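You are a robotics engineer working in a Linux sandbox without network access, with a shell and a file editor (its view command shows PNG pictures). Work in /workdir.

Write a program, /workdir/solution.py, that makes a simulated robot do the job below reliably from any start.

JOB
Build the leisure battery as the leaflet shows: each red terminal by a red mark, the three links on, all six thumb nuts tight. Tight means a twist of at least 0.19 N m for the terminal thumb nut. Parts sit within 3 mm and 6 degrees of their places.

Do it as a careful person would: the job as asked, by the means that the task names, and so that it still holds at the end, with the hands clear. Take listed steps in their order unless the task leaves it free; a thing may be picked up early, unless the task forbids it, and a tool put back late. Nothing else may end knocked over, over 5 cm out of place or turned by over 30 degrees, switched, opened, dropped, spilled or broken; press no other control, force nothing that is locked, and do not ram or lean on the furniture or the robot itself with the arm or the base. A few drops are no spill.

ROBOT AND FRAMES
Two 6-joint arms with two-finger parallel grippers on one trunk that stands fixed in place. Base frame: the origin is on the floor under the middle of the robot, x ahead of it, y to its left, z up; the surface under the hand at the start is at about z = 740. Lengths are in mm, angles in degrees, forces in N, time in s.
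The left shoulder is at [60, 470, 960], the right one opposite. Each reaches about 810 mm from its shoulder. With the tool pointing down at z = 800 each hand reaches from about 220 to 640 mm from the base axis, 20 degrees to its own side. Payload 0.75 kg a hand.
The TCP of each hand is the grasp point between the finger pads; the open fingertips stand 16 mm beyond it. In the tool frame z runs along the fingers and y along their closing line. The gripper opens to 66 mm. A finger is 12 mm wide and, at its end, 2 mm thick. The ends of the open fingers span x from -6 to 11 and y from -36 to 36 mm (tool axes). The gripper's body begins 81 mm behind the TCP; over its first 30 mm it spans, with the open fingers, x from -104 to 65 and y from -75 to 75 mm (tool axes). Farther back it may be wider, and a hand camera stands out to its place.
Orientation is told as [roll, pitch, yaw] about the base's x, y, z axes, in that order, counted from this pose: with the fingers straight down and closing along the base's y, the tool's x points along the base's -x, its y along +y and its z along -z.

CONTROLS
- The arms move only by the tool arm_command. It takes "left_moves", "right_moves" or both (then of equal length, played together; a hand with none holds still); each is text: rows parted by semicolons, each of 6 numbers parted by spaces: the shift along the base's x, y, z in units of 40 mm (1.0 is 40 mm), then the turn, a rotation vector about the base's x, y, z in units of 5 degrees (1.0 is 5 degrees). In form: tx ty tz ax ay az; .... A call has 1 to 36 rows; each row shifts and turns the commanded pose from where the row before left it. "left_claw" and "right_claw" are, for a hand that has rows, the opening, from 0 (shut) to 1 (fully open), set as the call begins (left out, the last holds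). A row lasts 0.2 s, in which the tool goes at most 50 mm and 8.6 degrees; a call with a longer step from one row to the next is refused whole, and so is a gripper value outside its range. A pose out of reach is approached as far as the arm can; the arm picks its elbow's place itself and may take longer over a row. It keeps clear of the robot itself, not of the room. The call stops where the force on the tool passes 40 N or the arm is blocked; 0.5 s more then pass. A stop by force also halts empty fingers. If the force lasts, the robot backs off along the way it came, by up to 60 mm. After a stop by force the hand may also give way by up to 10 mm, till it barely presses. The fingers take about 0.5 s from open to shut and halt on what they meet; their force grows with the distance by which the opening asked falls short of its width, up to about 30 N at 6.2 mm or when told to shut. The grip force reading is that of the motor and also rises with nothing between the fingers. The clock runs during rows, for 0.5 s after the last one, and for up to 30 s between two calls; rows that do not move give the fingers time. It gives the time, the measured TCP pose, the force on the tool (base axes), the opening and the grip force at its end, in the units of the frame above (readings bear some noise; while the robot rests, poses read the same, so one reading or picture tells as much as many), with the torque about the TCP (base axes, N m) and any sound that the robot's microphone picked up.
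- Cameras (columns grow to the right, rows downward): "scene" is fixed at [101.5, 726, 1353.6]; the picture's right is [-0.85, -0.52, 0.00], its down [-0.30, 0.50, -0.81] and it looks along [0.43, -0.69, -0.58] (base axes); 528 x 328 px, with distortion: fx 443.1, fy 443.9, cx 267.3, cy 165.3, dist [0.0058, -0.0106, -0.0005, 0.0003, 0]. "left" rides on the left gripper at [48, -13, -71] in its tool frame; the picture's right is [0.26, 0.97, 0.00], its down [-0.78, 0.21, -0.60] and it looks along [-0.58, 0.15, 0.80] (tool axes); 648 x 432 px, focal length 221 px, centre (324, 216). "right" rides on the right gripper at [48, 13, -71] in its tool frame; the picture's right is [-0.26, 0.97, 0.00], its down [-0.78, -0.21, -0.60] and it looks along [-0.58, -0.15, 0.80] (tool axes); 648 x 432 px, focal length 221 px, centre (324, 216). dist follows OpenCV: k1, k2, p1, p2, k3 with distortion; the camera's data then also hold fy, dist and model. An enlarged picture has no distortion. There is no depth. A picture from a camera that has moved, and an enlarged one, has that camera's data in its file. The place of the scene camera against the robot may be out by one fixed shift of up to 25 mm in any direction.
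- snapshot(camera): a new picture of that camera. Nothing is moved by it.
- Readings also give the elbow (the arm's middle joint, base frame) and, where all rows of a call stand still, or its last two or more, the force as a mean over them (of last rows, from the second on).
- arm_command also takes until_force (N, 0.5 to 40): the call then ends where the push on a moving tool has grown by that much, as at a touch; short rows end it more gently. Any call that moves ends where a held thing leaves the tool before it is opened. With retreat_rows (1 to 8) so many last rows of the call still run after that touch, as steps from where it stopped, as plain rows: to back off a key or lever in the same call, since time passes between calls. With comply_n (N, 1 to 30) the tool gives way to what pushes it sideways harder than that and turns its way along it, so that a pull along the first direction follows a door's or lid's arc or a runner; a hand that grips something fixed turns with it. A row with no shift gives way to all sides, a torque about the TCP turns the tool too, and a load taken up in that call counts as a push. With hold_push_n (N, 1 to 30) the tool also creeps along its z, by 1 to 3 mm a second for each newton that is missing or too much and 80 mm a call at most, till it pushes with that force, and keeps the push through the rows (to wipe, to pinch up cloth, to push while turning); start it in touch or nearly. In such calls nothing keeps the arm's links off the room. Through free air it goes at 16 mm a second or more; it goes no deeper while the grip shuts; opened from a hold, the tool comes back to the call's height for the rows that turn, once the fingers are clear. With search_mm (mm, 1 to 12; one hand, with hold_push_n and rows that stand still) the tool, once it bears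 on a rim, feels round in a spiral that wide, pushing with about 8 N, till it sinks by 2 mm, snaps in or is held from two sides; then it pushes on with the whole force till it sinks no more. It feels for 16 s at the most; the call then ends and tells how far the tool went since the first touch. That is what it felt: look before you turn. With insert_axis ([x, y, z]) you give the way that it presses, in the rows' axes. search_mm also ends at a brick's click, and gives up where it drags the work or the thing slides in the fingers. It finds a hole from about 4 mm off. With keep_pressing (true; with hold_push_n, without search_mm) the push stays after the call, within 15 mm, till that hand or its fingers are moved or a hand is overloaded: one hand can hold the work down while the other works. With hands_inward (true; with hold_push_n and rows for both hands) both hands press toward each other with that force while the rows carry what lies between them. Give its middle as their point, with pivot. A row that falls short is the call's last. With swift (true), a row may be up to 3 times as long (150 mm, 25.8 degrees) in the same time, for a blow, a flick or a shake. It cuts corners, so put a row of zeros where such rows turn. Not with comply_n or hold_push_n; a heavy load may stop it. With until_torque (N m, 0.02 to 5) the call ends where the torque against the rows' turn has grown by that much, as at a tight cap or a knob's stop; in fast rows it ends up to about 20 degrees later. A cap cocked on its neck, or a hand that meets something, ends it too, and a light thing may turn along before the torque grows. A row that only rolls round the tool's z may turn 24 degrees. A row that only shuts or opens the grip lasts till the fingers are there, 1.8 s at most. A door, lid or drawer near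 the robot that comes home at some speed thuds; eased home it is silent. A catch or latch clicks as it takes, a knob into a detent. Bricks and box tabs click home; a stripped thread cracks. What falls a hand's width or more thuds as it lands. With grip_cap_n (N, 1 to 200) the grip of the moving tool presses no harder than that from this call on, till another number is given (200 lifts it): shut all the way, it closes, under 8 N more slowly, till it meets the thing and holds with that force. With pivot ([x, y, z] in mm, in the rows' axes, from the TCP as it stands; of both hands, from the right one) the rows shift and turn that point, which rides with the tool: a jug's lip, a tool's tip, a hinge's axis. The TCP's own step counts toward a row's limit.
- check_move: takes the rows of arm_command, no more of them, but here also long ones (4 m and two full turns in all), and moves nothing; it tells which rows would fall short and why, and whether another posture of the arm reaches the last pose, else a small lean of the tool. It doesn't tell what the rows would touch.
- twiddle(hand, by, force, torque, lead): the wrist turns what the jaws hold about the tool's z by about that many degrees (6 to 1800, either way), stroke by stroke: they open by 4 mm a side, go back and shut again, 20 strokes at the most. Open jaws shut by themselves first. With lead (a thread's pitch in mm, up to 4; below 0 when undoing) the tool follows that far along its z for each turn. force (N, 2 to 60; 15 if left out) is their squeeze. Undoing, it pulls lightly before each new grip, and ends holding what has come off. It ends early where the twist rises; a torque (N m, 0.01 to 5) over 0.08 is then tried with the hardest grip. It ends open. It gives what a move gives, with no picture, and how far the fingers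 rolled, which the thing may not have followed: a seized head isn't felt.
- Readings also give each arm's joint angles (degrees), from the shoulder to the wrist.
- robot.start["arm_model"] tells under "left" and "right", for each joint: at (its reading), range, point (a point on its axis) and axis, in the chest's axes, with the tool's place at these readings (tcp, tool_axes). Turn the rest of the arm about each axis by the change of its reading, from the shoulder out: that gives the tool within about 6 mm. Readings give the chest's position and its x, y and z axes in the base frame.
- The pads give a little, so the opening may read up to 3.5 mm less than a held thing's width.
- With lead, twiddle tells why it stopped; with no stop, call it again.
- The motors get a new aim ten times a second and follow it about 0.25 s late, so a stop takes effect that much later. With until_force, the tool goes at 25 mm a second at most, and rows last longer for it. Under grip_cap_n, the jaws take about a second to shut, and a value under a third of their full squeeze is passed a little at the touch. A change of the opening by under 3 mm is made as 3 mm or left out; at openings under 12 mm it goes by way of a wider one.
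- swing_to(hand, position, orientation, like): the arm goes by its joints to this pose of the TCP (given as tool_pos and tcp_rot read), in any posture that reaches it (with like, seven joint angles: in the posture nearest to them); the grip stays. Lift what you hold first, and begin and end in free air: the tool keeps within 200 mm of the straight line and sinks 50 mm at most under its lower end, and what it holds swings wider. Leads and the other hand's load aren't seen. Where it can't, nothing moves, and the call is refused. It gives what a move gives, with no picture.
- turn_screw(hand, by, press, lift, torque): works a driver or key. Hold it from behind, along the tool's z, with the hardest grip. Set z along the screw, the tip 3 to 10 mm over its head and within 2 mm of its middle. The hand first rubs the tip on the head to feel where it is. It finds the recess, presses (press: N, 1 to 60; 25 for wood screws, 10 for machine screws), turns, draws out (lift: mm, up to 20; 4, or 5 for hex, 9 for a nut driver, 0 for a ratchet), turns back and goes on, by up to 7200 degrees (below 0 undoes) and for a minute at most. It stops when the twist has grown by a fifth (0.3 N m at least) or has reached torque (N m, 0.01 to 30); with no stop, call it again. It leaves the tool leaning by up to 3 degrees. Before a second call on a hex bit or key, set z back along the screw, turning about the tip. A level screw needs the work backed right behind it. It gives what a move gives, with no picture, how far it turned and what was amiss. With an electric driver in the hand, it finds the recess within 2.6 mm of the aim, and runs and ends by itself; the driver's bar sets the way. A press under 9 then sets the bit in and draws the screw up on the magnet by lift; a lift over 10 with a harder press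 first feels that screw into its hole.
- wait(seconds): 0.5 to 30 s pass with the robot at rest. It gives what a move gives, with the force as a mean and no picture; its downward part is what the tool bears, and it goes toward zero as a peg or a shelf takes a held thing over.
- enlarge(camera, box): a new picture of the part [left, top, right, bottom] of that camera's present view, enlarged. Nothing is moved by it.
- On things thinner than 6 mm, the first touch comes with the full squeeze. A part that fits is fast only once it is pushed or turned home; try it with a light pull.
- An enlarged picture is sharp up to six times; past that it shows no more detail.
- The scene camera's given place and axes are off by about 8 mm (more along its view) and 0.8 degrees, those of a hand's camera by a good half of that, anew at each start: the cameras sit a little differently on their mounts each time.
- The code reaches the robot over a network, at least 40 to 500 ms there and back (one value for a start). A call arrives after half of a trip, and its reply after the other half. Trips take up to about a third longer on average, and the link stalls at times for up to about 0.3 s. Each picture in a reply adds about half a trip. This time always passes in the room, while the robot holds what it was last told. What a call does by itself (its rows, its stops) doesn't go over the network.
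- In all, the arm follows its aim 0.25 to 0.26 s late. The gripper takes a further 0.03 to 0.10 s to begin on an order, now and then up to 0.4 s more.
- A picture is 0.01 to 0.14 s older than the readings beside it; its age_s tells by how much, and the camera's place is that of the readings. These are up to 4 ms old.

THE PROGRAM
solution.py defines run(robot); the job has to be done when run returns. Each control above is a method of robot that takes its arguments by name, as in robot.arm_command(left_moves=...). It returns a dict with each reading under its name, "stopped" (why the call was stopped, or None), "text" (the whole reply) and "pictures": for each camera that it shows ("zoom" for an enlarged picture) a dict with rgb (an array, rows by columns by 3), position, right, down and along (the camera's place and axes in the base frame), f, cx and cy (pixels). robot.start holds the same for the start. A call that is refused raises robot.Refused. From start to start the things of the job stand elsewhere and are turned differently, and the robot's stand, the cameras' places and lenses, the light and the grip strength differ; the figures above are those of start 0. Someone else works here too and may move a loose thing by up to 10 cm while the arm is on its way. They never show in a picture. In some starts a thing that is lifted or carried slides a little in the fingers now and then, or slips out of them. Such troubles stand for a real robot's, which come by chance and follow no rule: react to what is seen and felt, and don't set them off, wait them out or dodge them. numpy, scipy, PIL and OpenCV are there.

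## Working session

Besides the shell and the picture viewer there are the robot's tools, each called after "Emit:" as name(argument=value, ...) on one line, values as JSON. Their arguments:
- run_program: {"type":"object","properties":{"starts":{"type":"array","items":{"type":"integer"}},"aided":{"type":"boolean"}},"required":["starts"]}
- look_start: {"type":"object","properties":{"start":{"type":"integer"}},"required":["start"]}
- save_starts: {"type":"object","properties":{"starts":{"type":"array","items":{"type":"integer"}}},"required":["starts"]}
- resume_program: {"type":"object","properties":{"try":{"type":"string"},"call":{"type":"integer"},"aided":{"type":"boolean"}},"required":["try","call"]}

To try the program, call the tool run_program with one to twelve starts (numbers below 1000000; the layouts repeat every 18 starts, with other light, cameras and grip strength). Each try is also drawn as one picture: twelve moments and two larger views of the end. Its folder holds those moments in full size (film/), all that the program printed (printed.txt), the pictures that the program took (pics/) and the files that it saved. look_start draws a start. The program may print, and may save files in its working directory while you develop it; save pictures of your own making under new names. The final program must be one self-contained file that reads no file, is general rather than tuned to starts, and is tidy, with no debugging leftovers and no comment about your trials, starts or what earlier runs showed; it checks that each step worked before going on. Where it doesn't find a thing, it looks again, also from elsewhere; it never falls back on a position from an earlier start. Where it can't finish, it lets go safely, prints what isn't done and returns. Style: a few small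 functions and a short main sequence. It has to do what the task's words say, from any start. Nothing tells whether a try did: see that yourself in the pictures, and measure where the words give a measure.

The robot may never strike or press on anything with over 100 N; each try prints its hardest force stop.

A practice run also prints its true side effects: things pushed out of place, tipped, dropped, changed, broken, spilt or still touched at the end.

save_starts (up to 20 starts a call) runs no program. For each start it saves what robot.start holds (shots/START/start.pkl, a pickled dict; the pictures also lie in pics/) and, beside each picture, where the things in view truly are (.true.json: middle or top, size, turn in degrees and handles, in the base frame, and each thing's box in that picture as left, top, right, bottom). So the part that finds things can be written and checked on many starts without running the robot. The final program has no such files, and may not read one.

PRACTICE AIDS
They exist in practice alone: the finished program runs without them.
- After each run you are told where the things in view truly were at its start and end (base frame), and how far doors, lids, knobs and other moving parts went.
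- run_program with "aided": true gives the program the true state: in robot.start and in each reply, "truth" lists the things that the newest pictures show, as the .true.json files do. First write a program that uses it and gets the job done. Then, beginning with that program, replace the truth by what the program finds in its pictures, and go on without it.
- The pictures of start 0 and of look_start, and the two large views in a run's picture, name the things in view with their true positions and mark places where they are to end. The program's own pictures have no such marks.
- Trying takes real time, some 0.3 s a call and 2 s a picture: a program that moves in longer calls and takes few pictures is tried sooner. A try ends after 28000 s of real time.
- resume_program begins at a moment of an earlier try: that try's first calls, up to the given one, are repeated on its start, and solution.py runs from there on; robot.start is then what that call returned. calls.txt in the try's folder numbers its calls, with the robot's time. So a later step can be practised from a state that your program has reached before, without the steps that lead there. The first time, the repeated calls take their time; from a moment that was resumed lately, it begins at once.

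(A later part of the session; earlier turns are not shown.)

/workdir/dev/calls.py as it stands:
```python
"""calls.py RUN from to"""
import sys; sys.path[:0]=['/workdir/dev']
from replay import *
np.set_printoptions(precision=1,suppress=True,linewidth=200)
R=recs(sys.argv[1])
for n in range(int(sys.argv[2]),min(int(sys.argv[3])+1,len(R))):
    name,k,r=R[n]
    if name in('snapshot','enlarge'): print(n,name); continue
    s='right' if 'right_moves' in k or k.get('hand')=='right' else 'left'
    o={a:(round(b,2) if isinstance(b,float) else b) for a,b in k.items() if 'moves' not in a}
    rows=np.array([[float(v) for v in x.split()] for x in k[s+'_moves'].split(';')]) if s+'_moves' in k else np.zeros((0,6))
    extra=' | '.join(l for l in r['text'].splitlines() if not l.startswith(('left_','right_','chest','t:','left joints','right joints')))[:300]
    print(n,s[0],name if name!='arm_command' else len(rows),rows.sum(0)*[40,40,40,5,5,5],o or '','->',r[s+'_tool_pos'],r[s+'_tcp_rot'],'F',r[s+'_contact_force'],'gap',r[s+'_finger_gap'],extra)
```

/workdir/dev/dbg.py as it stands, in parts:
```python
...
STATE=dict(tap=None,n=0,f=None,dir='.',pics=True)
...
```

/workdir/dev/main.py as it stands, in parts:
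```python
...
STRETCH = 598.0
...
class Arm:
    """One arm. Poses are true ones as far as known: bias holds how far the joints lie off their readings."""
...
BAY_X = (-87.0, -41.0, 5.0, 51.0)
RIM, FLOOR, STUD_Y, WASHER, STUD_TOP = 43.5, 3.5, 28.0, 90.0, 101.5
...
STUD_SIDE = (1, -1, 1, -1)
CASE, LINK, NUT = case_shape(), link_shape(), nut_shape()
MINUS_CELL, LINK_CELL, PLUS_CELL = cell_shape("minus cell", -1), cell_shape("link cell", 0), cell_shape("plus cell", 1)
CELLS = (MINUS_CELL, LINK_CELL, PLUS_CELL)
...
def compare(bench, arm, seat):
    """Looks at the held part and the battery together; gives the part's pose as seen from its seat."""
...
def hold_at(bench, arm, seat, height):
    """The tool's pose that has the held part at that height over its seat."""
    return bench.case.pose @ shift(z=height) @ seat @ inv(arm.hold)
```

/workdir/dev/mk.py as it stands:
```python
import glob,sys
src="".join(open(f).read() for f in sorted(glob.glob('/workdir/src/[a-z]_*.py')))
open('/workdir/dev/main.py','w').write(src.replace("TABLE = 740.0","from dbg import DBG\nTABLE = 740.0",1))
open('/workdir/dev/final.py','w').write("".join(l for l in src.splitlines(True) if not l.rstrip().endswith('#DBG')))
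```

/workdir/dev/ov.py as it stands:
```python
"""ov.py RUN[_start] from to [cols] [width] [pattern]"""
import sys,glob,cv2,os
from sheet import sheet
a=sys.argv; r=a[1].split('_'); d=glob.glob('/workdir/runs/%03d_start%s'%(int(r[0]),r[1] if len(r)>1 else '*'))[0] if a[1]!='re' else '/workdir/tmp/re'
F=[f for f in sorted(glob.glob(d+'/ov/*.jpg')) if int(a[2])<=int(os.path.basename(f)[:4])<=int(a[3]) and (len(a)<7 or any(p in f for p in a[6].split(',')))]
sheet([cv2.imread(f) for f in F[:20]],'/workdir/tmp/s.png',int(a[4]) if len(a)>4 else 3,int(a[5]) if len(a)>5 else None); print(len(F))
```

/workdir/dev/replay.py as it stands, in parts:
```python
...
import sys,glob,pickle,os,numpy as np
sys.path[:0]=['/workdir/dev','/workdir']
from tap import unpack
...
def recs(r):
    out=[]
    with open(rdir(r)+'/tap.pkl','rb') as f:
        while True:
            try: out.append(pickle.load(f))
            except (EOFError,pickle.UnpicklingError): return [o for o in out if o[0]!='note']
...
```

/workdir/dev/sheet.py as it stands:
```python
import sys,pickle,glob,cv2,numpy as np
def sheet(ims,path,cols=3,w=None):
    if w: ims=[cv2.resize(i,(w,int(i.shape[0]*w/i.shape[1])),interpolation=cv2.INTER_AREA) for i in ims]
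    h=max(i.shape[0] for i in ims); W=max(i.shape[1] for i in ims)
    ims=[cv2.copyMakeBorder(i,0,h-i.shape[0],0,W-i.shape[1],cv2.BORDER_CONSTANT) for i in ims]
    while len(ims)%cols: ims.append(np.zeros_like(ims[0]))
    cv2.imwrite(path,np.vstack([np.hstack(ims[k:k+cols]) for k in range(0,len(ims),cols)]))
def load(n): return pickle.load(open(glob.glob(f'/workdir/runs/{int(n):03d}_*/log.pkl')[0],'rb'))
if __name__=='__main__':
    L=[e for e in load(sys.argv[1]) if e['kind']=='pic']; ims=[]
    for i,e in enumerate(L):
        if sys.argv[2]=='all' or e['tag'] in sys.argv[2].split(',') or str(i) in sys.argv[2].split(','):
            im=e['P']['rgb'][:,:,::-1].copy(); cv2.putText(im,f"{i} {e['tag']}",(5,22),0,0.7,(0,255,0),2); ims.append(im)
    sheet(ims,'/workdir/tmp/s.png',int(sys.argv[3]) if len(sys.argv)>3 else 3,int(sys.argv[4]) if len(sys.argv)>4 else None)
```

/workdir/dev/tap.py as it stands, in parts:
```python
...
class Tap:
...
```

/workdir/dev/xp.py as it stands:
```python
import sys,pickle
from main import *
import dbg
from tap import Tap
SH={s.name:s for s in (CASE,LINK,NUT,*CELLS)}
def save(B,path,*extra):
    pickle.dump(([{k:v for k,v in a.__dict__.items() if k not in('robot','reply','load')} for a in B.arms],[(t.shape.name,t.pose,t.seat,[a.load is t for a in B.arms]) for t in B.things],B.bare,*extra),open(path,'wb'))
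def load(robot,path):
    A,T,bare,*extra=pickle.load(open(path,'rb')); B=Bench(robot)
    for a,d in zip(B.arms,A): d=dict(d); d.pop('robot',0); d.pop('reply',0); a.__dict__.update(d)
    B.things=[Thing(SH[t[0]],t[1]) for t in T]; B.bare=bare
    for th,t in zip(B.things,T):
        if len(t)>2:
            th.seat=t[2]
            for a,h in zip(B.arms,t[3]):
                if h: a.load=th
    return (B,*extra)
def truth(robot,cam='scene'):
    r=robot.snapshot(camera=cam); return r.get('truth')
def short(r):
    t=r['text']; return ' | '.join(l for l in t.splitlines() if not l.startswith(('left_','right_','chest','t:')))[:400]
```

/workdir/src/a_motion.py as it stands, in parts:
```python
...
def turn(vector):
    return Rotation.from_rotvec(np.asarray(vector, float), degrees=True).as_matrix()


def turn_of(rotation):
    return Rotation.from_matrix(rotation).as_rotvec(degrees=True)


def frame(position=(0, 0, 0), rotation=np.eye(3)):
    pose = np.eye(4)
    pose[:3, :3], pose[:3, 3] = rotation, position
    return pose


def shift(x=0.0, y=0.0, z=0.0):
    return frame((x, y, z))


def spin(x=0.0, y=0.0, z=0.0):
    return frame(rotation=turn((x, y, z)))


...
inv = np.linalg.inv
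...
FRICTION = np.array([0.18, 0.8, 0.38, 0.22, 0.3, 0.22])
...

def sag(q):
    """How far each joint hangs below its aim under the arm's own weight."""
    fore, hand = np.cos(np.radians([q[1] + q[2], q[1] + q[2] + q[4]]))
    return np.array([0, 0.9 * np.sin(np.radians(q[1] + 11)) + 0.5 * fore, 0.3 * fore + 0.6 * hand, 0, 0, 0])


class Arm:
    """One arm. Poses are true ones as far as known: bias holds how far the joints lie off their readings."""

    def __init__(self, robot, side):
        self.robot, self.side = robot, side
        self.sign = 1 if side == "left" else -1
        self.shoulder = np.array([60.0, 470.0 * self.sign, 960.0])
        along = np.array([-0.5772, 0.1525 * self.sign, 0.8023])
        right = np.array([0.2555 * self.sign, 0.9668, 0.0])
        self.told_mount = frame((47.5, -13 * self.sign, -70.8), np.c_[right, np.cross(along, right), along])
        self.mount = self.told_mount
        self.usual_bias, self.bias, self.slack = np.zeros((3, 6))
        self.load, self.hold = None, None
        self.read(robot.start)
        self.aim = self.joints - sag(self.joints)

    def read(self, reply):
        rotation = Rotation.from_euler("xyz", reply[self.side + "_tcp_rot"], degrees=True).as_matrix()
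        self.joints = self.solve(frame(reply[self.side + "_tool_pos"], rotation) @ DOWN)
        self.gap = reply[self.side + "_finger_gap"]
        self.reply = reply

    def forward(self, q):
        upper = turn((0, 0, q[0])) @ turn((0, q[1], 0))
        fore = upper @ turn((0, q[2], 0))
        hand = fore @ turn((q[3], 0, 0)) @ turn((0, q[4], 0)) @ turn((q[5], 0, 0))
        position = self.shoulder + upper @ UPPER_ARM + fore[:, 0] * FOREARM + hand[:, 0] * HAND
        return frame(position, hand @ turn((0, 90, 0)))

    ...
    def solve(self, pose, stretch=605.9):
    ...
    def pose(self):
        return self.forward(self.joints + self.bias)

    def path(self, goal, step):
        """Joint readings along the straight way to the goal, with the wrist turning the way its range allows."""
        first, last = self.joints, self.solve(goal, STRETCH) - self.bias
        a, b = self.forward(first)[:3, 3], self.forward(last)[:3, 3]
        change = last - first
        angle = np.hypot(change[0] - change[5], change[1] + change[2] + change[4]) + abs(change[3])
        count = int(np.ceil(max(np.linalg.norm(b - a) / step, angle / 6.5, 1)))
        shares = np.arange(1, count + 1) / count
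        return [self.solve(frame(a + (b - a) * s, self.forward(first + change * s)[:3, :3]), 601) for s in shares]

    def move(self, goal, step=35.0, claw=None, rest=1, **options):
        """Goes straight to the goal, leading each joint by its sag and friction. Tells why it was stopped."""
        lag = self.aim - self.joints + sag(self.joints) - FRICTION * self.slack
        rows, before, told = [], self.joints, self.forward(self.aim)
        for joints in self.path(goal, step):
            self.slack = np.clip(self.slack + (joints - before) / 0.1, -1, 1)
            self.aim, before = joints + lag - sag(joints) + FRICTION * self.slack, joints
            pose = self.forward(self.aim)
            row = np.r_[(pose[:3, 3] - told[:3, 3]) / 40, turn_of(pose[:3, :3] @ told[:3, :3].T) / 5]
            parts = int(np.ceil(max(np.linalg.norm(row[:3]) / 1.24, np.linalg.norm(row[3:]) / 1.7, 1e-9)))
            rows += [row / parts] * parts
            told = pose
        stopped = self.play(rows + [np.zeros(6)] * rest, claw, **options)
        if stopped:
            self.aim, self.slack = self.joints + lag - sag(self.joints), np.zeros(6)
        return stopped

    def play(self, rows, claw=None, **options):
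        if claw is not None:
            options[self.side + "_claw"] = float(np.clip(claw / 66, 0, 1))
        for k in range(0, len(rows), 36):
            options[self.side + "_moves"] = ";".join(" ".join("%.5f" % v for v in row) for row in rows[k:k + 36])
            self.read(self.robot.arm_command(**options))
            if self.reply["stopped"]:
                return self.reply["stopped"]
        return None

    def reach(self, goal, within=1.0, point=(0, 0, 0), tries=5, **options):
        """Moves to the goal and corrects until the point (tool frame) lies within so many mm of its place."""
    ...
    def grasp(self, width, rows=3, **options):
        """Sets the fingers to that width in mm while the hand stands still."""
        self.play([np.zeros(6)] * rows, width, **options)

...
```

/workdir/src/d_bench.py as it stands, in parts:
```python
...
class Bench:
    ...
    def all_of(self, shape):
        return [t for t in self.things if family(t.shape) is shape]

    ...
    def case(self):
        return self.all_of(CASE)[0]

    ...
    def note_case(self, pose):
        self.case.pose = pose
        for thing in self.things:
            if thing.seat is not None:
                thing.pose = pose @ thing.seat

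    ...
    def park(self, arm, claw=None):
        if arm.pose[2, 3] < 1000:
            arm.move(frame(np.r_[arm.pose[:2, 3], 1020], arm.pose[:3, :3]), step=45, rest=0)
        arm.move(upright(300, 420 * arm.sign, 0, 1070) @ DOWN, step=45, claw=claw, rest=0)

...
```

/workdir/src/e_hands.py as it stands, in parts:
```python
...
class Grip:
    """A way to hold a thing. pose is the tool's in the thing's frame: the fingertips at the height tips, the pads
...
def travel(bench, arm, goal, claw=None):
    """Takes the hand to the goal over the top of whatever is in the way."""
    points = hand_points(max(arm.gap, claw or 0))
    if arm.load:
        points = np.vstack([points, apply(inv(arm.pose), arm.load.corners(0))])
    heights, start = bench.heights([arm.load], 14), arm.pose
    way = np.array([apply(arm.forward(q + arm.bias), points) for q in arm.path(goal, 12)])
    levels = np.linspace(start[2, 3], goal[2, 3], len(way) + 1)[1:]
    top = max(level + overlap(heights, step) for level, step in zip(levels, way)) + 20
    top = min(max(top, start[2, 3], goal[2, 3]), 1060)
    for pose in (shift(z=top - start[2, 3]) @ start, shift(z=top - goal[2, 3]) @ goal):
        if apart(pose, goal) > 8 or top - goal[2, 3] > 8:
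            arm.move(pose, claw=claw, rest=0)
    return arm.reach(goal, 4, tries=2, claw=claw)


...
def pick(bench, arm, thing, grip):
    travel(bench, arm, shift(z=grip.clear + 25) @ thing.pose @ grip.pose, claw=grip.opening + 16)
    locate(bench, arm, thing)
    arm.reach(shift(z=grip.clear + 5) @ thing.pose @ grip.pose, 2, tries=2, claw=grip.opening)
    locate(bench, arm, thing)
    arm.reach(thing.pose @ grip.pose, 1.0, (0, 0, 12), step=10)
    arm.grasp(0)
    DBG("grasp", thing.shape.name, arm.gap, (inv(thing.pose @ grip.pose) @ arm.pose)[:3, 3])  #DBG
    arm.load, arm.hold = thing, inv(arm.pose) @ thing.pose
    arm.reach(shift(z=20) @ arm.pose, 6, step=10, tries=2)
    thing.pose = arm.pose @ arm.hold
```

View /workdir/tmp/s.png

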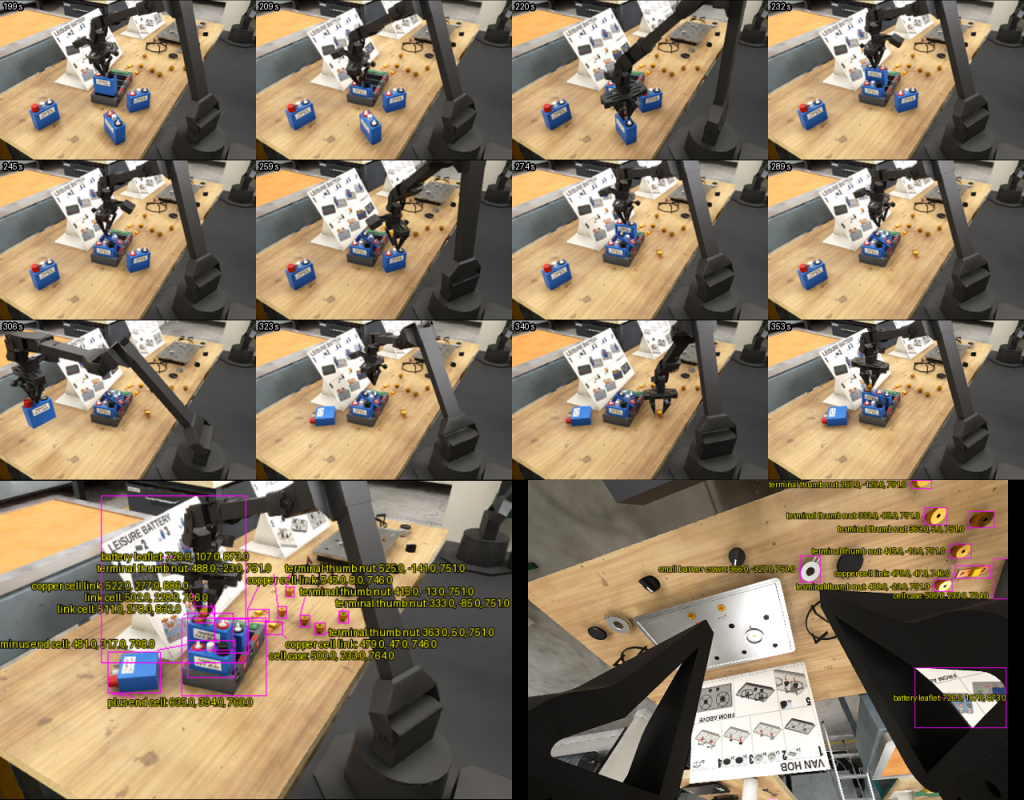

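```bash
cd /workdir; cat > solution.py <<'E'
import sys,pickle; sys.path[:0]=['/workdir/dev']
from xp import *
from replay import recs
def run(robot):
    robot=dbg.STATE['tap']=Tap(robot)
    rows=np.array([[float(v) for v in x.split()] for x in recs(16)[68][1]['left_moves'].split(';')])[:6]
    def play(rows,**k):
        return robot.arm_command(left_moves=';'.join(' '.join('%.5f'%v for v in r) for r in rows),**k)
    print(rows*[40,40,40,5,5,5])
    robot.wait(seconds=1)
    for parts in (6,3,2,1):
        rr=np.repeat(rows/parts,parts,axis=0)
        r=play(rr)
        if r['stopped']: break
        r=play(-np.repeat(rows/6,6,axis=0)[::-1])
        if r['stopped']: break
    robot.wait(seconds=1); robot.wait(seconds=1)
    play([[0,0,0.1,0,0,0]]*3); play([[0,0,0.1,0,0,0]]*3); play([[0,0,0.1,0,0,0]]*3);play([[0,0,0.1,0,0,0]]*3)
E
```

```text
(no output)
```

Emit:
resume_program(try="016_start5", call=168)

```text
start 5: the program ran to its end; ended at 336 s after 10 calls; force stops 1, the hardest at 51 N; side effects: leisure cell is still touched; picture: runs/017_start5/film.png
truly, at the start (base frame, mm): cell case middle [500.0, 233.0, 764.0], turned -78.0 degrees; minus end cell middle [430.0, 565.0, 791.0], turned -95.0 degrees; link cell middle [342.0, 462.0, 789.0], turned -118.0 degrees; link cell middle [341.0, 284.0, 789.0], turned -36.0 degrees; plus end cell middle [603.0, 540.0, 791.0], turned -11.0 degrees; copper cell link middle [349.0, 178.0, 746.0], turned -52.0 degrees; copper cell link middle [479.0, 47.0, 746.0], turned -95.0 degrees; copper cell link middle [545.0, 8.0, 746.0], turned -105.0 degrees; terminal thumb nut middle [267.0, -125.0, 751.0], turned -123.0 degrees; terminal thumb nut middle [333.0, -85.0, 751.0],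 turned -7.0 degrees; terminal thumb nut middle [363.0, 5.0, 751.0], turned -109.0 degrees; terminal thumb nut middle [415.0, -13.0, 751.0], turned -55.0 degrees; terminal thumb nut middle [525.0, -141.0, 751.0], turned 28.0 degrees; terminal thumb nut middle [488.0, -23.0, 751.0], turned 12.0 degrees; large burner lid middle [380.0, -240.0, 747.0], turned -90.0 degrees; small burner crown middle [366.0, -327.0, 750.0], turned -130.0 degrees
truly, at the end (base frame, mm): cell case middle [500.0, 233.0, 764.0], turned -78.0 degrees; minus end cell middle [482.0, 317.0, 798.0], turned -78.0 degrees; link cell middle [484.0, 272.0, 811.0], turned 103.0 degrees; link cell middle [502.0, 228.0, 796.0], turned -78.0 degrees; plus end cell middle [583.0, 489.0, 917.0], turned 5.0 degrees; copper cell link middle [349.0, 178.0, 746.0], turned -52.0 degrees; copper cell link middle [479.0, 47.0, 746.0], turned -95.0 degrees; copper cell link middle [545.0, 8.0, 746.0], turned -105.0 degrees; terminal thumb nut middle [267.0, -125.0, 751.0], turned -123.0 degrees; terminal thumb nut middle [333.0, -85.0, 751.0], turned -7.0 degrees; terminal thumb nut middle [363.0, 5.0, 751.0], turned -109.0 degrees; terminal thumb nut middle [415.0, -13.0, 751.0], turned -55.0 degrees; terminal thumb nut middle [525.0, -141.0, 751.0], turned 28.0 degrees; terminal thumb nut middle [488.0, -23.0, 751.0], turned 12.0 degrees; small burner crown middle [366.0, -327.0, 750.0], turned -130.0 degrees; large burner lid middle [380.0, -240.0, 747.0], turned -90.0 degrees
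[[ -6.3 -23.1   6.4  -0.5  -0.7   6.3]
 [ -5.9 -19.8   0.   -0.7   0.2   6.3]
 [ -5.9 -19.8   0.1  -0.7   0.2   6.3]
 [ -5.8 -19.8   0.3  -0.8   0.2   6.3]
 [ -5.7 -19.7   0.4  -0.8   0.3   6.3]
 [ -5.7 -19.7   0.5  -0.8   0.3   6.3]]
```

```bash
cd /workdir; python3 dev/calls.py 17 1 30
```

```text
1 l wait [0. 0. 0. 0. 0. 0.] {'seconds': 1} -> [605.3, 540.6, 951.2] [0.4, -2.3, -104.2] F [3.9, 0.8, -9.5] gap 15.5 stops so far: 1, the hardest at 51 N
2 l 36 [ -35.3 -121.8    7.7   -4.3    0.4   37.8]  -> [570.7, 419.6, 965.2] [0.4, -3.0, -66.5] F [9.4, -0.5, -6.4] gap 15.5 stops so far: 1, the hardest at 51 N
3 l 36 [ 35.3 121.8  -7.7   4.3  -0.4 -37.8]  -> [604.3, 537.7, 971.2] [2.3, -1.6, -104.1] F [-9.9, -1.7, -8.0] gap 15.5 stops so far: 1, the hardest at 51 N
4 l 18 [ -35.3 -121.8    7.7   -4.3    0.4   37.8]  -> [586.7, 487.8, 913.3] [-4.2, -2.4, -87.9] F [-7.6, -0.3, -6.5] gap 15.5 stops so far: 2, the hardest at 51 N | stopped in row 10 (left hand): the arm was blocked; the commanded pose is now the measured one
5 l wait [0. 0. 0. 0. 0. 0.] {'seconds': 1} -> [586.9, 489.1, 913.3] [-4.2, -2.4, -87.7] F [-7.5, 0.2, -6.9] gap 15.5 stops so far: 2, the hardest at 51 N
6 l wait [0. 0. 0. 0. 0. 0.] {'seconds': 1} -> [587.1, 489.1, 913.2] [-4.2, -2.4, -87.7] F [-5.1, -0.6, -5.9] gap 15.5 stops so far: 2, the hardest at 51 N
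7 l 3 [ 0.  0. 12.  0.  0.  0.]  -> [587.3, 489.1, 922.5] [-4.4, -2.5, -87.8] F [-7.1, -0.6, -8.0] gap 15.5 stops so far: 2, the hardest at 51 N
8 l 3 [ 0.  0. 12.  0.  0.  0.]  -> [588.0, 488.9, 935.0] [-4.3, -2.5, -87.9] F [-7.2, -1.2, -7.5] gap 15.5 stops so far: 2, the hardest at 51 N
9 l 3 [ 0.  0. 12.  0.  0.  0.]  -> [587.6, 489.2, 946.1] [-4.4, -2.5, -87.9] F [-6.1, -0.4, -7.7] gap 15.5 stops so far: 2, the hardest at 51 N
10 l 3 [ 0.  0. 12.  0.  0.  0.]  -> [588.8, 489.3, 962.0] [-4.0, -2.5, -88.1] F [-8.9, -0.7, -6.6] gap 15.5 stops so far: 2, the hardest at 51 N
```

```bash
cd /workdir; cat > solution.py <<'E'
import sys,pickle; sys.path[:0]=['/workdir/dev']
from xp import *
def run(robot):
    robot=dbg.STATE['tap']=Tap(robot); S={'r':robot.start}
    def go(d,v,rest=0):
        d=np.array(d,float); n=max(1,int(np.ceil(np.linalg.norm(d)/v)))
        rows=[np.r_[d/n/40,0,0,0]]*n+[np.zeros(6)]*rest
        for k in range(0,len(rows),36):
            S['r']=robot.arm_command(left_moves=';'.join(' '.join('%.5f'%v for v in r) for r in rows[k:k+36]))
            if S['r']['stopped']: return S['r']['stopped'][:52]
    def home(p):
        for _ in range(2):
            e=np.array(p)-S['r']['left_tool_pos']; go(e*(0,0,1),5); go(e*(1,1,0),4)
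            r=S['r']['left_tcp_rot']; R=Rotation.from_euler('xyz',r,degrees=True).as_matrix(); w=turn_of(turn((0,0,-100))@R.T)/5/4
            S['r']=robot.arm_command(left_moves=';'.join(['0 0 0 %.4f %.4f %.4f'%tuple(w)]*4))
    for rad,z in ((550,950),(550,905),(520,950),(490,950),(460,950)):
        p=(60+rad,520,z); home(p)
        for name,d in (('in',(-120,0,0)),('side',(0,-120,0))):
            out=[]
            for v in (5,10,20,35):
                a=go(d,v); b=None if a else go(-np.array(d),v)
                out.append((v,a and a[10:],b and b[10:]))
                if a or b: home(p)
            print(rad,z,name,[(v,a and a[4:7]+a[-14:],b and b[4:7]+b[-14:]) for v,a,b in out])
E
```

```text
(no output)
```

Emit:
resume_program(try="016_start5", call=168)

```text
start 5: the program ran to its end; ended at 647 s after 130 calls; force stops 5, the hardest at 58 N; side effects: leisure cell is still touched; picture: runs/018_start5/film.png
truly, at the start (base frame, mm): cell case middle [500.0, 233.0, 764.0], turned -78.0 degrees; minus end cell middle [430.0, 565.0, 791.0], turned -95.0 degrees; link cell middle [342.0, 462.0, 789.0], turned -118.0 degrees; link cell middle [341.0, 284.0, 789.0], turned -36.0 degrees; plus end cell middle [603.0, 540.0, 791.0], turned -11.0 degrees; copper cell link middle [349.0, 178.0, 746.0], turned -52.0 degrees; copper cell link middle [479.0, 47.0, 746.0], turned -95.0 degrees; copper cell link middle [545.0, 8.0, 746.0], turned -105.0 degrees; terminal thumb nut middle [267.0, -125.0, 751.0], turned -123.0 degrees; terminal thumb nut middle [333.0, -85.0, 751.0], turned -7.0 degrees; terminal thumb nut middle [363.0, 5.0, 751.0], turned -109.0 degrees; terminal thumb nut middle [415.0, -13.0, 751.0], turned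 -55.0 degrees; terminal thumb nut middle [525.0, -141.0, 751.0], turned 28.0 degrees; terminal thumb nut middle [488.0, -23.0, 751.0], turned 12.0 degrees; large burner lid middle [380.0, -240.0, 747.0], turned -90.0 degrees; small burner crown middle [366.0, -327.0, 750.0], turned -130.0 degrees
truly, at the end (base frame, mm): cell case middle [500.0, 233.0, 764.0], turned -78.0 degrees; minus end cell middle [482.0, 317.0, 798.0], turned -78.0 degrees; link cell middle [484.0, 272.0, 811.0], turned 103.0 degrees; link cell middle [502.0, 228.0, 796.0], turned -78.0 degrees; plus end cell middle [516.0, 520.0, 909.0], turned -8.0 degrees; copper cell link middle [349.0, 178.0, 746.0], turned -52.0 degrees; copper cell link middle [479.0, 47.0, 746.0], turned -95.0 degrees; copper cell link middle [545.0, 8.0, 746.0], turned -105.0 degrees; terminal thumb nut middle [267.0, -125.0, 751.0], turned -123.0 degrees; terminal thumb nut middle [333.0, -85.0, 751.0], turned -7.0 degrees; terminal thumb nut middle [363.0, 5.0, 751.0], turned -109.0 degrees; terminal thumb nut middle [415.0, -13.0, 751.0], turned -55.0 degrees; terminal thumb nut middle [525.0, -141.0, 751.0], turned 28.0 degrees; terminal thumb nut middle [488.0, -23.0, 751.0], turned 12.0 degrees; small burner crown middle [366.0, -327.0, 750.0], turned -130.0 degrees; large burner lid middle [380.0, -240.0, 747.0], turned -90.0 degrees
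550 950 in [(5, None, None), (10, ' 5 e on the tool ', None), (20, None, None), (35, None, None)]
550 950 side [(5, None, None), (10, None, None), (20, None, None), (35, None, None)]
550 905 in [(5, None, None), (10, None, None), (20, None, None), (35, None, None)]
550 905 side [(5, None, None), (10, None, None), (20, None, None), (35, ' 4 was blocked; t', None)]
520 950 in [(5, ' 24 was blocked; ', None), (10, None, None), (20, None, None), (35, ' 4 was blocked; t', None)]
520 950 side [(5, None, None), (10, None, None), (20, None, None), (35, None, None)]
490 950 in [(5, None, None), (10, None, None), (20, None, None), (35, None, None)]
490 950 side [(5, None, None), (10, None, None), (20, None, None), (35, None, None)]
460 950 in [(5, None, None), (10, None, None), (20, None, None), (35, None, None)]
460 950 side [(5, None, None), (10, None, None), (20, None, None), (35, None, None)]
```

```bash
cd /workdir; python3 dev/calls.py 18 1 92 | sed -e 's/stops so far[^|]*//' -e 's/gap 15.5//' -e 's/(the readings.*//' -e 's/; the comm.*//' -e 's/(left hand)//' | grep -B2 -A1 stopped | cut -c1-200
```

```text
7 l 24 [-120.    0.    0.    0.    0.    0.]  -> [490.4, 517.2, 944.2] [0.3, 0.2, -100.3] F [8.1, 1.3, -5.5]  
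8 l 24 [120.   0.   0.   0.   0.   0.]  -> [608.4, 518.7, 948.7] [1.4, 0.5, -100.2] F [-10.2, -1.7, -7.1]  
9 l 12 [-120.    0.    0.    0.    0.    0.]  -> [572.0, 515.8, 874.7] [-6.7, -1.7, -100.2] F [-7.8, -0.2, -6.1]  | stopped in row 5 : the force on the tool passed its limit at 40 N 
10 l 16 [ 0.   0.  75.3  0.   0.   0. ]  -> [573.6, 515.9, 932.4] [-8.3, -2.1, -100.1] F [1.1, 0.3, -8.5]  
11 l 10 [38.   4.2  0.   0.   0.   0. ]  -> [609.3, 519.0, 945.6] [-6.9, -1.7, -100.1] F [-4.6, -0.1, -5.3]  left hand out of reach, approached as far as the arm can: row 10 (row 10: the arm is stretc
12 l 4 [ 0.   0.   0.   0.5 -7.1  0.2]  -> [602.6, 518.2, 858.9] [-12.5, -3.2, -99.9] F [4.5, 0.2, -6.6]  | stopped in row 4 : the force on the tool passed its limit at 40 N 
13 l 19 [ 0.   0.  91.1  0.   0.   0. ]  -> [602.7, 518.3, 908.6] [-12.2, -3.2, -99.8] F [1.3, -0.5, -6.1]  left hand out of reach, approached as far as the arm can: row 10 (row 10: the arm is stretch
14 l 2 [7.4 1.8 0.  0.  0.  0. ]  -> [602.5, 518.2, 908.1] [-12.3, -3.2, -99.8] F [0.6, -0.7, -4.9]  left hand out of reach, approached as far as the arm can: row 1 (row 1: the arm is stretched; short
15 l 4 [  0.    0.    0.    1.  -12.7   0.1]  -> [593.5, 517.1, 834.9] [-16.1, -4.0, -99.4] F [-1.8, 0.5, 4.3]  | stopped in row 3 : the force on the tool passed its limit at 55 N 
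16 l 6 [-120.    0.    0.    0.    0.    0.]  -> [474.7, 516.1, 835.3] [-16.5, -3.9, -99.5] F [7.6, -0.3, 4.0]  
--
28 l 14 [ 0.   0.  69.5  0.   0.   0. ]  -> [589.4, 516.4, 879.5] [-18.3, -4.7, -99.2] F [2.2, -0.2, -8.8]  left hand out of reach, approached as far as the arm can: row 14 (row 14: the arm is stretch
29 l 5 [19.   3.5  0.   0.   0.   0. ]  -> [588.7, 516.3, 878.6] [-18.6, -4.7, -99.2] F [2.7, 0.4, -7.5]  left hand out of reach, approached as far as the arm can: row 1 (row 1: the arm is stretched; 
30 l 4 [  0.    0.    0.    1.5 -19.1  -0. ]  -> [579.3, 515.4, 833.7] [-20.3, -5.0, -98.9] F [-9.1, 0.2, -3.6] gap 15.8 | stopped in row 3 : the force on the tool passed its limit at 58 N 
31 l 15 [ 0.   0.  71.3  0.   0.   0. ]  -> [574.8, 515.1, 873.0] [-23.4, -5.7, -98.5] F [2.3, 0.2, -10.4]  left hand out of reach, approached as far as the arm can: row 15 (row 15: the arm is stretch
--
46 l 6 [   0. -120.    0.    0.    0.    0.]  -> [579.2, 514.9, 865.4] [-22.1, -5.4, -98.7] F [-8.6, -1.4, -14.8]  
47 l 6 [  0. 120.   0.   0.   0.   0.]  -> [579.5, 515.1, 866.3] [-22.0, -5.4, -98.7] F [-8.4, -1.0, -14.4]  
48 l 4 [   0. -120.    0.    0.    0.    0.]  -> [577.0, 514.8, 851.7] [-23.6, -5.7, -98.5] F [-5.1, -0.5, -8.8]  | stopped in row 4 : the arm was blocked
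49 l 11 [ 0.   0.  53.3  0.   0.   0. ]  -> [574.0, 514.3, 856.1] [-24.5, -6.0, -98.4] F [-2.0, 0.0, -12.3]  left hand out of reach, approached as far as the arm can: row 5 (row 5: the arm is stretche
--
53 l 7 [24.6  4.7  0.   0.   0.   0. ]  -> [616.5, 518.3, 882.5] [-9.3, -2.7, -100.1] F [7.1, 1.0, -3.2]  
54 l 4 [ 0.   0.   0.   1.  -9.6  0.3]  -> [620.6, 519.6, 881.6] [-8.0, -2.4, -100.1] F [6.8, 0.4, -3.1]  
55 l 14 [ 0.   0.  68.4  0.   0.   0. ]  -> [631.7, 522.4, 879.8] [-5.1, -1.0, -99.7] F [5.7, 0.8, -3.2]  | stopped in row 14 : the arm was blocked
56 l 11 [-40.6   0.4   0.    0.    0.    0. ]  -> [631.6, 522.4, 879.7] [-5.1, -1.0, -99.7] F [5.4, 0.9, -3.4]  left hand out of reach, approached as far as the arm can: row 1 (row 1: joint 2, 3 at it
--
59 l 13 [-51.5  -2.4   0.    0.    0.    0. ]  -> [616.0, 521.1, 882.2] [-9.5, -2.2, -99.5] F [1.9, 1.0, -7.0]  
60 l 4 [ 0.   0.   0.   0.6 -9.7 -0.3]  -> [616.0, 521.1, 882.7] [-9.4, -2.2, -99.6] F [3.3, 0.7, -6.3]  
61 l 24 [-120.    0.    0.    0.    0.    0.]  -> [616.3, 521.1, 883.7] [-9.3, -2.1, -99.6] F [4.2, 0.8, -3.3]  | stopped in row 24 : the arm was blocked
62 l 14 [ 0.   0.  66.3  0.   0.   0. ]  -> [606.6, 520.1, 847.6] [-14.6, -3.5, -99.3] F [-0.4, -0.7, -16.1]  left hand out of reach, approached as far as the arm can: row 5 (row 5: the arm is stretch
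63 l 10 [-36.3  -1.1   0.    0.    0.    0. ]  -> [600.5, 519.9, 889.7] [-13.7, -3.3, -99.4] F [2.0, 1.3, -6.2]  
64 l 4 [  0.    0.    0.    0.9 -14.1  -0.2]  -> [600.6, 520.0, 890.1] [-13.6, -3.3, -99.4] F [2.1, 0.2, -7.3]  
65 l 12 [ 0.   0.  59.9  0.   0.   0. ]  -> [601.0, 521.1, 892.6] [-13.1, -3.6, -99.4] F [2.1, 0.4, -3.7]  | stopped in row 12 : the arm was blocked
66 l 6 [-20.6   0.    0.    0.    0.    0. ]  -> [599.9, 520.9, 890.5] [-13.6, -3.7, -99.3] F [-2.0, -1.5, -4.5]  left hand out of reach, approached as far as the arm can: row 2 (row 2: joint 2, 3 at 
--
70 l 6 [-120.    0.    0.    0.    0.    0.]  -> [589.8, 520.3, 874.1] [-18.0, -4.9, -99.0] F [-5.5, -0.6, -10.4]  
71 l 6 [120.   0.   0.   0.   0.   0.]  -> [598.7, 520.7, 864.5] [-16.0, -4.4, -99.1] F [-4.7, -0.7, -12.2]  
72 l 4 [-120.    0.    0.    0.    0.    0.]  -> [589.7, 520.2, 867.6] [-18.3, -5.0, -99.0] F [-8.1, -0.7, -12.1]  | stopped in row 4 : the arm was blocked
73 l 17 [ 0.   0.  82.4  0.   0.   0. ]  -> [588.8, 520.1, 875.1] [-18.4, -5.1, -99.0] F [1.6, 1.4, -9.7]  left hand out of reach, approached as far as the arm can: row 4 (row 4: the arm is stretched;
74 l 3 [-9.7 -0.2  0.   0.   0.   0. ]  -> [566.9, 518.0, 840.4] [-23.1, -6.2, -98.5] F [-6.2, -1.1, -5.8]  | stopped in row 3 : the force on the tool passed its limit at 40 N 
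75 l 4 [  0.    0.    0.    2.3 -23.8  -0.2]  -> [568.0, 517.8, 837.5] [-0.5, -0.3, -100.2] F [5.8, 1.0, -1.7]  
```

```bash
cd /workdir; cat > solution.py <<'E'
import sys,pickle; sys.path[:0]=['/workdir/dev']
from xp import *
def run(robot):
    robot=dbg.STATE['tap']=Tap(robot); L=Arm(robot,'left'); R0=L.pose[:3,:3]; lim=[1.0]
    def path(goal,step):
        first,last=L.joints,L.solve(goal,STRETCH); a,b=L.forward(first)[:3,3],L.forward(last)[:3,3]; out=[]; s=0; q0=first
        for s in np.linspace(0,1,300)[1:]:
            q=L.solve(frame(a+(b-a)*s,L.forward(first+(last-first)*s)[:3,:3]),601)
            if s==1 or abs(q-q0)[2]>lim[0]*0.9 or abs(q-q0).max()>5 or np.linalg.norm((L.forward(q)-L.forward(q0))[:3,3])>step*0.9: out.append(q); q0=q
        return out
    L.path=path
    def go(r,z,l,step=30):
        lim[0]=l; st=L.move(frame((60+r,520,z),R0),step=step,rest=0); p=L.pose[:3,3]
        s='%s dz %.0f lag %s'%(st[15:50] if st else 'ok',p[2]-z,(L.aim-L.joints)[1:3].round(1))
        if st: lim[0]=1; L.move(frame((p[0]-40,520,p[2]+20),R0),step=5); L.reach(frame((500,520,900),R0),3,step=5)
        return s,st
    lim[0]=1; L.reach(shift(z=20)@L.pose,4,step=8); L.reach(frame((500,520,900),R0),3,step=6)
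    for r,z in ((500,960),(520,960),(540,960),(540,910),(560,910),(575,880)):
        for l in (1.2,2.5,4.5):
            go(r-110,z,2); o,st=go(r,z,l)
            i,st=go(r-110,z,l) if not st else ('-',0)
            print(r,z,'span %.0f'%np.hypot(np.hypot(r,50),z+200-960),l,'out',o,'| in',i)
            if st: break
E
```

```text
(no output)
```

Emit:
resume_program(try="016_start5", call=166)

```text
start 5: the program ran to its end; ended at 498 s after 52 calls; force stops 2, the hardest at 51 N; side effects: leisure cell is still touched; picture: runs/019_start5/film.png
truly, at the start (base frame, mm): cell case middle [500.0, 233.0, 764.0], turned -78.0 degrees; minus end cell middle [430.0, 565.0, 791.0], turned -95.0 degrees; link cell middle [342.0, 462.0, 789.0], turned -118.0 degrees; link cell middle [341.0, 284.0, 789.0], turned -36.0 degrees; plus end cell middle [603.0, 540.0, 791.0], turned -11.0 degrees; copper cell link middle [349.0, 178.0, 746.0], turned -52.0 degrees; copper cell link middle [479.0, 47.0, 746.0], turned -95.0 degrees; copper cell link middle [545.0, 8.0, 746.0], turned -105.0 degrees; terminal thumb nut middle [267.0, -125.0, 751.0], turned -123.0 degrees; terminal thumb nut middle [333.0, -85.0, 751.0], turned -7.0 degrees; terminal thumb nut middle [363.0, 5.0, 751.0], turned -109.0 degrees; terminal thumb nut middle [415.0, -13.0, 751.0], turned -55.0 degrees; terminal thumb nut middle [525.0, -141.0, 751.0], turned 28.0 degrees; terminal thumb nut middle [488.0, -23.0, 751.0], turned 12.0 degrees; large burner lid middle [380.0, -240.0, 747.0], turned -90.0 degrees; small burner crown middle [366.0, -327.0, 750.0], turned -130.0 degrees
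truly, at the end (base frame, mm): cell case middle [500.0, 233.0, 764.0], turned -78.0 degrees; minus end cell middle [482.0, 317.0, 798.0], turned -78.0 degrees; link cell middle [484.0, 272.0, 811.0], turned 103.0 degrees; link cell middle [502.0, 228.0, 796.0], turned -78.0 degrees; plus end cell middle [501.0, 522.0, 853.0], turned -12.0 degrees; copper cell link middle [349.0, 178.0, 746.0], turned -52.0 degrees; copper cell link middle [479.0, 47.0, 746.0], turned -95.0 degrees; copper cell link middle [545.0, 8.0, 746.0], turned -105.0 degrees; terminal thumb nut middle [267.0, -125.0, 751.0], turned -123.0 degrees; terminal thumb nut middle [333.0, -85.0, 751.0], turned -7.0 degrees; terminal thumb nut middle [363.0, 5.0, 751.0], turned -109.0 degrees; terminal thumb nut middle [415.0, -13.0, 751.0], turned -55.0 degrees; terminal thumb nut middle [525.0, -141.0, 751.0], turned 28.0 degrees; terminal thumb nut middle [488.0, -23.0, 751.0], turned 12.0 degrees; small burner crown middle [366.0, -327.0, 750.0], turned -130.0 degrees; large burner lid middle [380.0, -240.0, 747.0], turned -90.0 degrees
500 960 span 541 1.2 out ok dz 3 lag [-0.9 -2.6] | in ok dz -1 lag [-2.9 -1.1]
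500 960 span 541 2.5 out ok dz 3 lag [-1.2 -2.1] | in ok dz -1 lag [-2.9 -1.1]
500 960 span 541 4.5 out ok dz 4 lag [-1.1 -2.1] | in ok dz -3 lag [-2.6 -1.7]
520 960 span 559 1.2 out ok dz 3 lag [-1.3 -2. ] | in ok dz -2 lag [-3.  -0.9]
520 960 span 559 2.5 out ok dz 2 lag [-1.3 -1.9] | in ok dz -2 lag [-2.9 -1.2]
520 960 span 559 4.5 out ok dz 3 lag [-1.2 -2.2] | in ok dz -2 lag [-2.8 -1.5]
540 960 span 578 1.2 out ok dz 3 lag [-1.5 -1.6] | in ok dz -4 lag [-2.9 -1.5]
540 960 span 578 2.5 out ok dz 4 lag [-1.1 -2.2] | in ok dz -2 lag [-2.9 -1.1]
540 960 span 578 4.5 out ok dz 3 lag [-0.5 -3.4] | in 6 (left hand): the arm was blocked; dz -62 lag [-1.3 -3. ]
540 910 span 563 1.2 out ok dz 6 lag [-1.2 -3.1] | in ok dz -4 lag [-3.3 -1.9]
540 910 span 563 2.5 out ok dz 4 lag [-1.1 -3.4] | in ok dz -3 lag [-3.1 -2.2]
540 910 span 563 4.5 out ok dz 5 lag [-0.9 -3.7] | in ok dz -4 lag [-3.5 -1.7]
560 910 span 582 1.2 out ok dz 2 lag [-0.7 -4.3] | in 11 (left hand): the arm was blocked dz -53 lag [-1.5 -3.8]
575 880 span 590 1.2 out ok dz 2 lag [ 0.  -6.9] | in 12 (left hand): the force on the to dz -42 lag [-0.8 -6.5]
```

```bash
cd /workdir; python3 - <<'E'
p='src/a_motion.py'; s=open(p).read()
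s=s.replace("return Rotation.from_rotvec(np.asarray(vector, float), degrees=True).as_matrix()","return cv2.Rodrigues(np.radians(np.asarray(vector, float)))[0]")
a=s.index("def sag(q):"); b=s.index("class Arm:")
s=s[:a]+'''def lead(q, slack, weight):
    """How far each joint's aim has to lie off its place: against the arm's weight, a cell's weight and friction."""
    upper, fore, hand = np.cos(np.radians([q[1] - 79, q[1] + q[2], q[1] + q[2] + q[4]]))
    own = [0, 0.9 * upper + 0.5 * fore, 0.3 * fore + 0.6 * hand, 0, 0, 0]
    load = [0, 0.78 * upper + 0.77 * fore + 0.5 * hand, 1.2 * fore + 0.8 * hand, 0, 1.5 * hand, 0]
    return FRICTION * slack * (1 + weight * np.array([0, 0.15, 0.25, 0, 0, 0])) - own - weight * np.array(load)


'''+s[b:]
s=s.replace('''        self.load, self.hold = None, None
        self.read(robot.start)
        self.aim = self.joints - sag(self.joints)
''','''        self.load, self.hold, self.weight = None, None, 0.0
        self.read(robot.start)
''')
a=s.index("    def move(self"); b=s.index("    def play(self")
s=s[:a]+'''    def move(self, *goals, step=35.0, claw=None, weight=None, **options):
        """Goes straight from goal to goal, leading each joint by its sag and friction. Tells why it was stopped."""
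        rows, before = [], self.joints
        told = self.forward(before + lead(before, self.slack, self.weight))
        self.weight = self.weight if weight is None else weight
        for goal in goals:
            for joints in self.path(before, goal, step):
                self.slack = np.clip(self.slack + (joints - before) / 0.1, -1, 1)
                pose = self.forward(joints + lead(joints, self.slack, self.weight))
                row = np.r_[(pose[:3, 3] - told[:3, 3]) / 40, turn_of(pose[:3, :3] @ told[:3, :3].T) / 5]
                parts = int(np.ceil(max(np.linalg.norm(row[:3]) / 1.24, np.linalg.norm(row[3:]) / 1.7,
                                        abs(joints - before)[2] / (2.5 if self.weight else 6), 1e-9)))
                rows += [row / parts] * parts
                told, before = pose, joints
        return self.play(rows + [np.zeros(6)], claw, **options)

'''+s[b:]
s=s.replace('''    def path(self, goal, step):''','''    def path(self, first, goal, step):''').replace("first, last = self.joints, self.solve(goal, STRETCH) - self.bias","last = self.solve(goal, STRETCH) - self.bias")
open(p,'w').write(s)
p='src/e_hands.py'; s=open(p).read()
s=s.replace("arm.path(goal, 12)","arm.path(arm.joints, goal, 12)").replace("arm.move(pose, claw=claw, rest=0)","arm.move(pose, claw=claw)")
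s=s.replace("arm.reach(shift(z=20) @ arm.pose, 6, step=10, tries=2)","arm.reach(shift(z=20) @ arm.pose, 6, step=10, tries=2, weight=float(thing.shape in CELLS))")
open(p,'w').write(s)
p='src/d_bench.py'; s=open(p).read()
s=s.replace(", rest=0","")
open(p,'w').write(s)
E
cat > solution.py <<'E'
import sys,pickle; sys.path[:0]=['/workdir/dev']
from xp import *
def run(robot):
    robot=dbg.STATE['tap']=Tap(robot); B,rel=load(robot,'/workdir/tmp/state.pkl'); L,R=B.arms
    for a in B.arms: a.usual_bias=a.bias
    L.load=[t for t in B.things if t.shape is MINUS_CELL][0]; L.hold=rel; L.weight=1
    for bay,shape in enumerate((MINUS_CELL,LINK_CELL,LINK_CELL)):
        seat=shift(BAY_X[bay],0,FLOOR)@spin(z=90-90*STUD_SIDE[bay])
        def at(x,y,z,a=0,b=0): return B.case.pose@shift(BAY_X[bay]+x,y,RIM+z)@spin(a,b)@frame(rotation=seat[:3,:3])@inv(L.hold)
        if bay:
            cell=[t for t in B.things if t.shape is shape and t.seat is None][0]
            g=min((Grip(y,0,83,16,34,19,2) for y in(90,-90)),key=lambda g:max(abs(L.solve(cell.pose@g.pose)[5]),abs(L.solve(B.case.pose@seat@g.pose)[5])))
            pick(B,L,cell,g); travel(B,L,at(20,0,20))
        compare(B,L,seat); L.reach(at(2,0,12,-2,3),2,L.hold[:3,3],step=10,tries=2)
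        compare(B,L,seat); L.reach(at(-1.5,-2,6,-2,3),1.5,L.hold[:3,3],step=10,tries=2)
        L.move(at(-1.5,-2,-2,-2,3),at(2,2,-4,-2,3),at(1,1,-14),step=2.5); compare(B,L,seat)
        L.move(at(0,0,-44),step=5,weight=0.5); e=compare(B,L,seat)
        L.grasp(34); L.load.seat=seat; L.load=None; L.weight=0; B.note_case(B.case.pose); L.move(shift(z=35)@L.pose,step=12)
    link=min(B.all_of(LINK),key=lambda t:np.hypot(*(t.pose[:2,3]-L.shoulder[:2]))); seat=shift(-64,28,WASHER)
    gs=[(Grip(y,0,2.5,18,36,11),s) for y in(0,180) for s in(seat,seat@spin(z=180))]
    g,seat=min(gs,key=lambda gs:max(abs(L.solve(link.pose@gs[0].pose)[5]),abs(L.solve(B.case.pose@gs[1]@gs[0].pose)[5])))
    pick(B,L,link,g); travel(B,L,hold_at(B,L,seat,30))
    for h in (18,):
        compare(B,L,seat); L.reach(hold_at(B,L,seat,h),1.0,L.hold[:3,3],step=10,tries=3)
    compare(B,L,seat)
    save(B,'/workdir/tmp/state2.pkl',seat); print(robot.n)
E
python3 dev/mk.py
```

```text
(no output)
```

Emit:
resume_program(try="012_start5", call=101)

```text
start 5: the program ran to its end; ended at 334 s after 82 calls; force stops 2, the hardest at 48 N; side effects: leisure link is still touched; picture: runs/020_start5/film.png
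truly, at the start (base frame, mm): cell case middle [500.0, 233.0, 764.0], turned -78.0 degrees; minus end cell middle [430.0, 565.0, 791.0], turned -95.0 degrees; link cell middle [342.0, 462.0, 789.0], turned -118.0 degrees; link cell middle [341.0, 284.0, 789.0], turned -36.0 degrees; plus end cell middle [603.0, 540.0, 791.0], turned -11.0 degrees; copper cell link middle [349.0, 178.0, 746.0], turned -52.0 degrees; copper cell link middle [479.0, 47.0, 746.0], turned -95.0 degrees; copper cell link middle [545.0, 8.0, 746.0], turned -105.0 degrees; terminal thumb nut middle [267.0, -125.0, 751.0], turned -123.0 degrees; terminal thumb nut middle [333.0, -85.0, 751.0], turned -7.0 degrees; terminal thumb nut middle [363.0, 5.0, 751.0], turned -109.0 degrees; terminal thumb nut middle [415.0, -13.0, 751.0], turned -55.0 degrees; terminal thumb nut middle [525.0, -141.0, 751.0], turned 28.0 degrees; terminal thumb nut middle [488.0, -23.0, 751.0], turned 12.0 degrees; large burner lid middle [380.0, -240.0, 747.0], turned -90.0 degrees; small burner crown middle [366.0, -327.0, 750.0], turned -130.0 degrees
truly, at the end (base frame, mm): cell case middle [500.0, 233.0, 764.0], turned -77.0 degrees; minus end cell middle [481.0, 318.0, 798.0], turned -77.0 degrees; link cell middle [491.0, 273.0, 796.0], turned 102.0 degrees; link cell middle [639.0, 239.0, 803.0], turned -72.0 degrees; plus end cell middle [603.0, 540.0, 791.0], turned -11.0 degrees; copper cell link middle [513.0, 302.0, 857.0], turned -77.0 degrees; copper cell link middle [479.0, 47.0, 746.0], turned -95.0 degrees; copper cell link middle [545.0, 8.0, 746.0], turned -105.0 degrees; terminal thumb nut middle [267.0, -125.0, 751.0], turned -123.0 degrees; terminal thumb nut middle [333.0, -85.0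, 751.0], turned -7.0 degrees; terminal thumb nut middle [363.0, 5.0, 751.0], turned -109.0 degrees; terminal thumb nut middle [415.0, -13.0, 751.0], turned -55.0 degrees; terminal thumb nut middle [525.0, -141.0, 751.0], turned 28.0 degrees; terminal thumb nut middle [488.0, -23.0, 751.0], turned 12.0 degrees; battery leaflet middle [767.0, 108.0, 873.0], turned -90.0 degrees; small burner crown middle [366.0, -327.0, 750.0], turned -130.0 degrees
82
```

```bash
cd /workdir; grep -v -e reach runs/020_start5/dbg.txt | cut -c1-130; python3 dev/ov.py 20 44 200 3 500; tail -1 runs/020_start5/calls.txt
```

```text
1 compare 0.89 95 1.00 91 err [-1.3 -0.3 45.8] [0.  0.2 0.1] hold [  1.    1.9 101.8]
3 compare 0.92 95 1.00 93 err [ 1.5  0.4 54.3] [-2.1  3.2  0.1] hold [  1.    1.9 101.8]
6 compare 0.88 95 1.00 59 err [-0.8  1.  26.4] [-0.3  0.5  0.4] hold [  1.5   2.2 101.8]
8 compare 0.90 96 0.86 44 err [-0.3  1.1 -1.1] [ 0.4 -0.1  0.1] hold [  0.5   3.4 101.6]
13 locate link cell 0.96 160 [ 2.8 -4.3 -3.9] [-0.8  0.7]
15 locate link cell 0.96 156 [ 0.9 -0.4 -0.3] [-0.3  0. ]
20 grasp link cell 15.50 [-1.5 -0.3 -0.5]
25 compare 0.88 111 0.81 211 err [-25.8  -2.7  52. ] [-0.6  1.4  0.7] hold [  1.2   1.1 100. ]
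28 compare 0.91 109 0.86 224 err [-4.  -1.6 52.6] [ 2.1 -2.6  0.2] hold [  1.    1.3 100. ]
32 compare 0.90 115 0.84 214 err [-2.7 -0.5 36.9] [ 0.6 -0.2 -0.3] hold [ -1.2   0.5 100. ]
34 compare 0.88 120 0.86 216 err [-2.7 -0.5 36.4] [ 0.4  0.2 -0.5] hold [ -1.4   0.7 100. ]
40 locate link cell 0.97 167 [-1.3  3.  -3.4] [-0.2 -0.8]
42 locate link cell 0.95 149 [ 0.3  0.8 -0.2] [ 0.1 -0.2]
48 grasp link cell 15.50 [-1.2 -0.2 -0.5]
54 compare 0.95 110 0.74 337 err [13.9  6.2 53.3] [0.6 2.3 0. ] hold [ 1.9  1.9 99.9]
56 compare 0.86 110 0.74 295 err [ 0.4 -1.  50.6] [-2.   3.6 -0.1] hold [ 1.8  2.1 99.9]
59 compare 0.91 115 0.72 272 err [ 5.1  7.1 37.4] [ 1.8 -1.   1.2] hold [  0.5   2.1 100. ]
61 compare 0.93 119 0.74 274 err [ 5.   7.5 37.6] [ 1.8 -0.2  1.2] hold [ 0.6  3.9 99.9]
67 locate link 0.89 74 [ 0.9  2.2 -1. ] [-0.3  0.6]
70 locate link 0.91 74 [-0.1 -0.4  0.3] [-0.2  0.1]
74 grasp link 16.90 [ 0.6  0.7 -1.9]
78 compare 0.81 64 0.60 191 err [-0.2 -4.4 30.2] [ 0.6  1.4 -0.5] hold [ 1.6  0.2 20.6]
82 compare 0.80 64 0.57 197 err [ 0.8  0.1 19. ] [-0.1 -0.1  0.2] hold [ 1.6  0.3 20.7]
8
183 333.9 s enlarge
```

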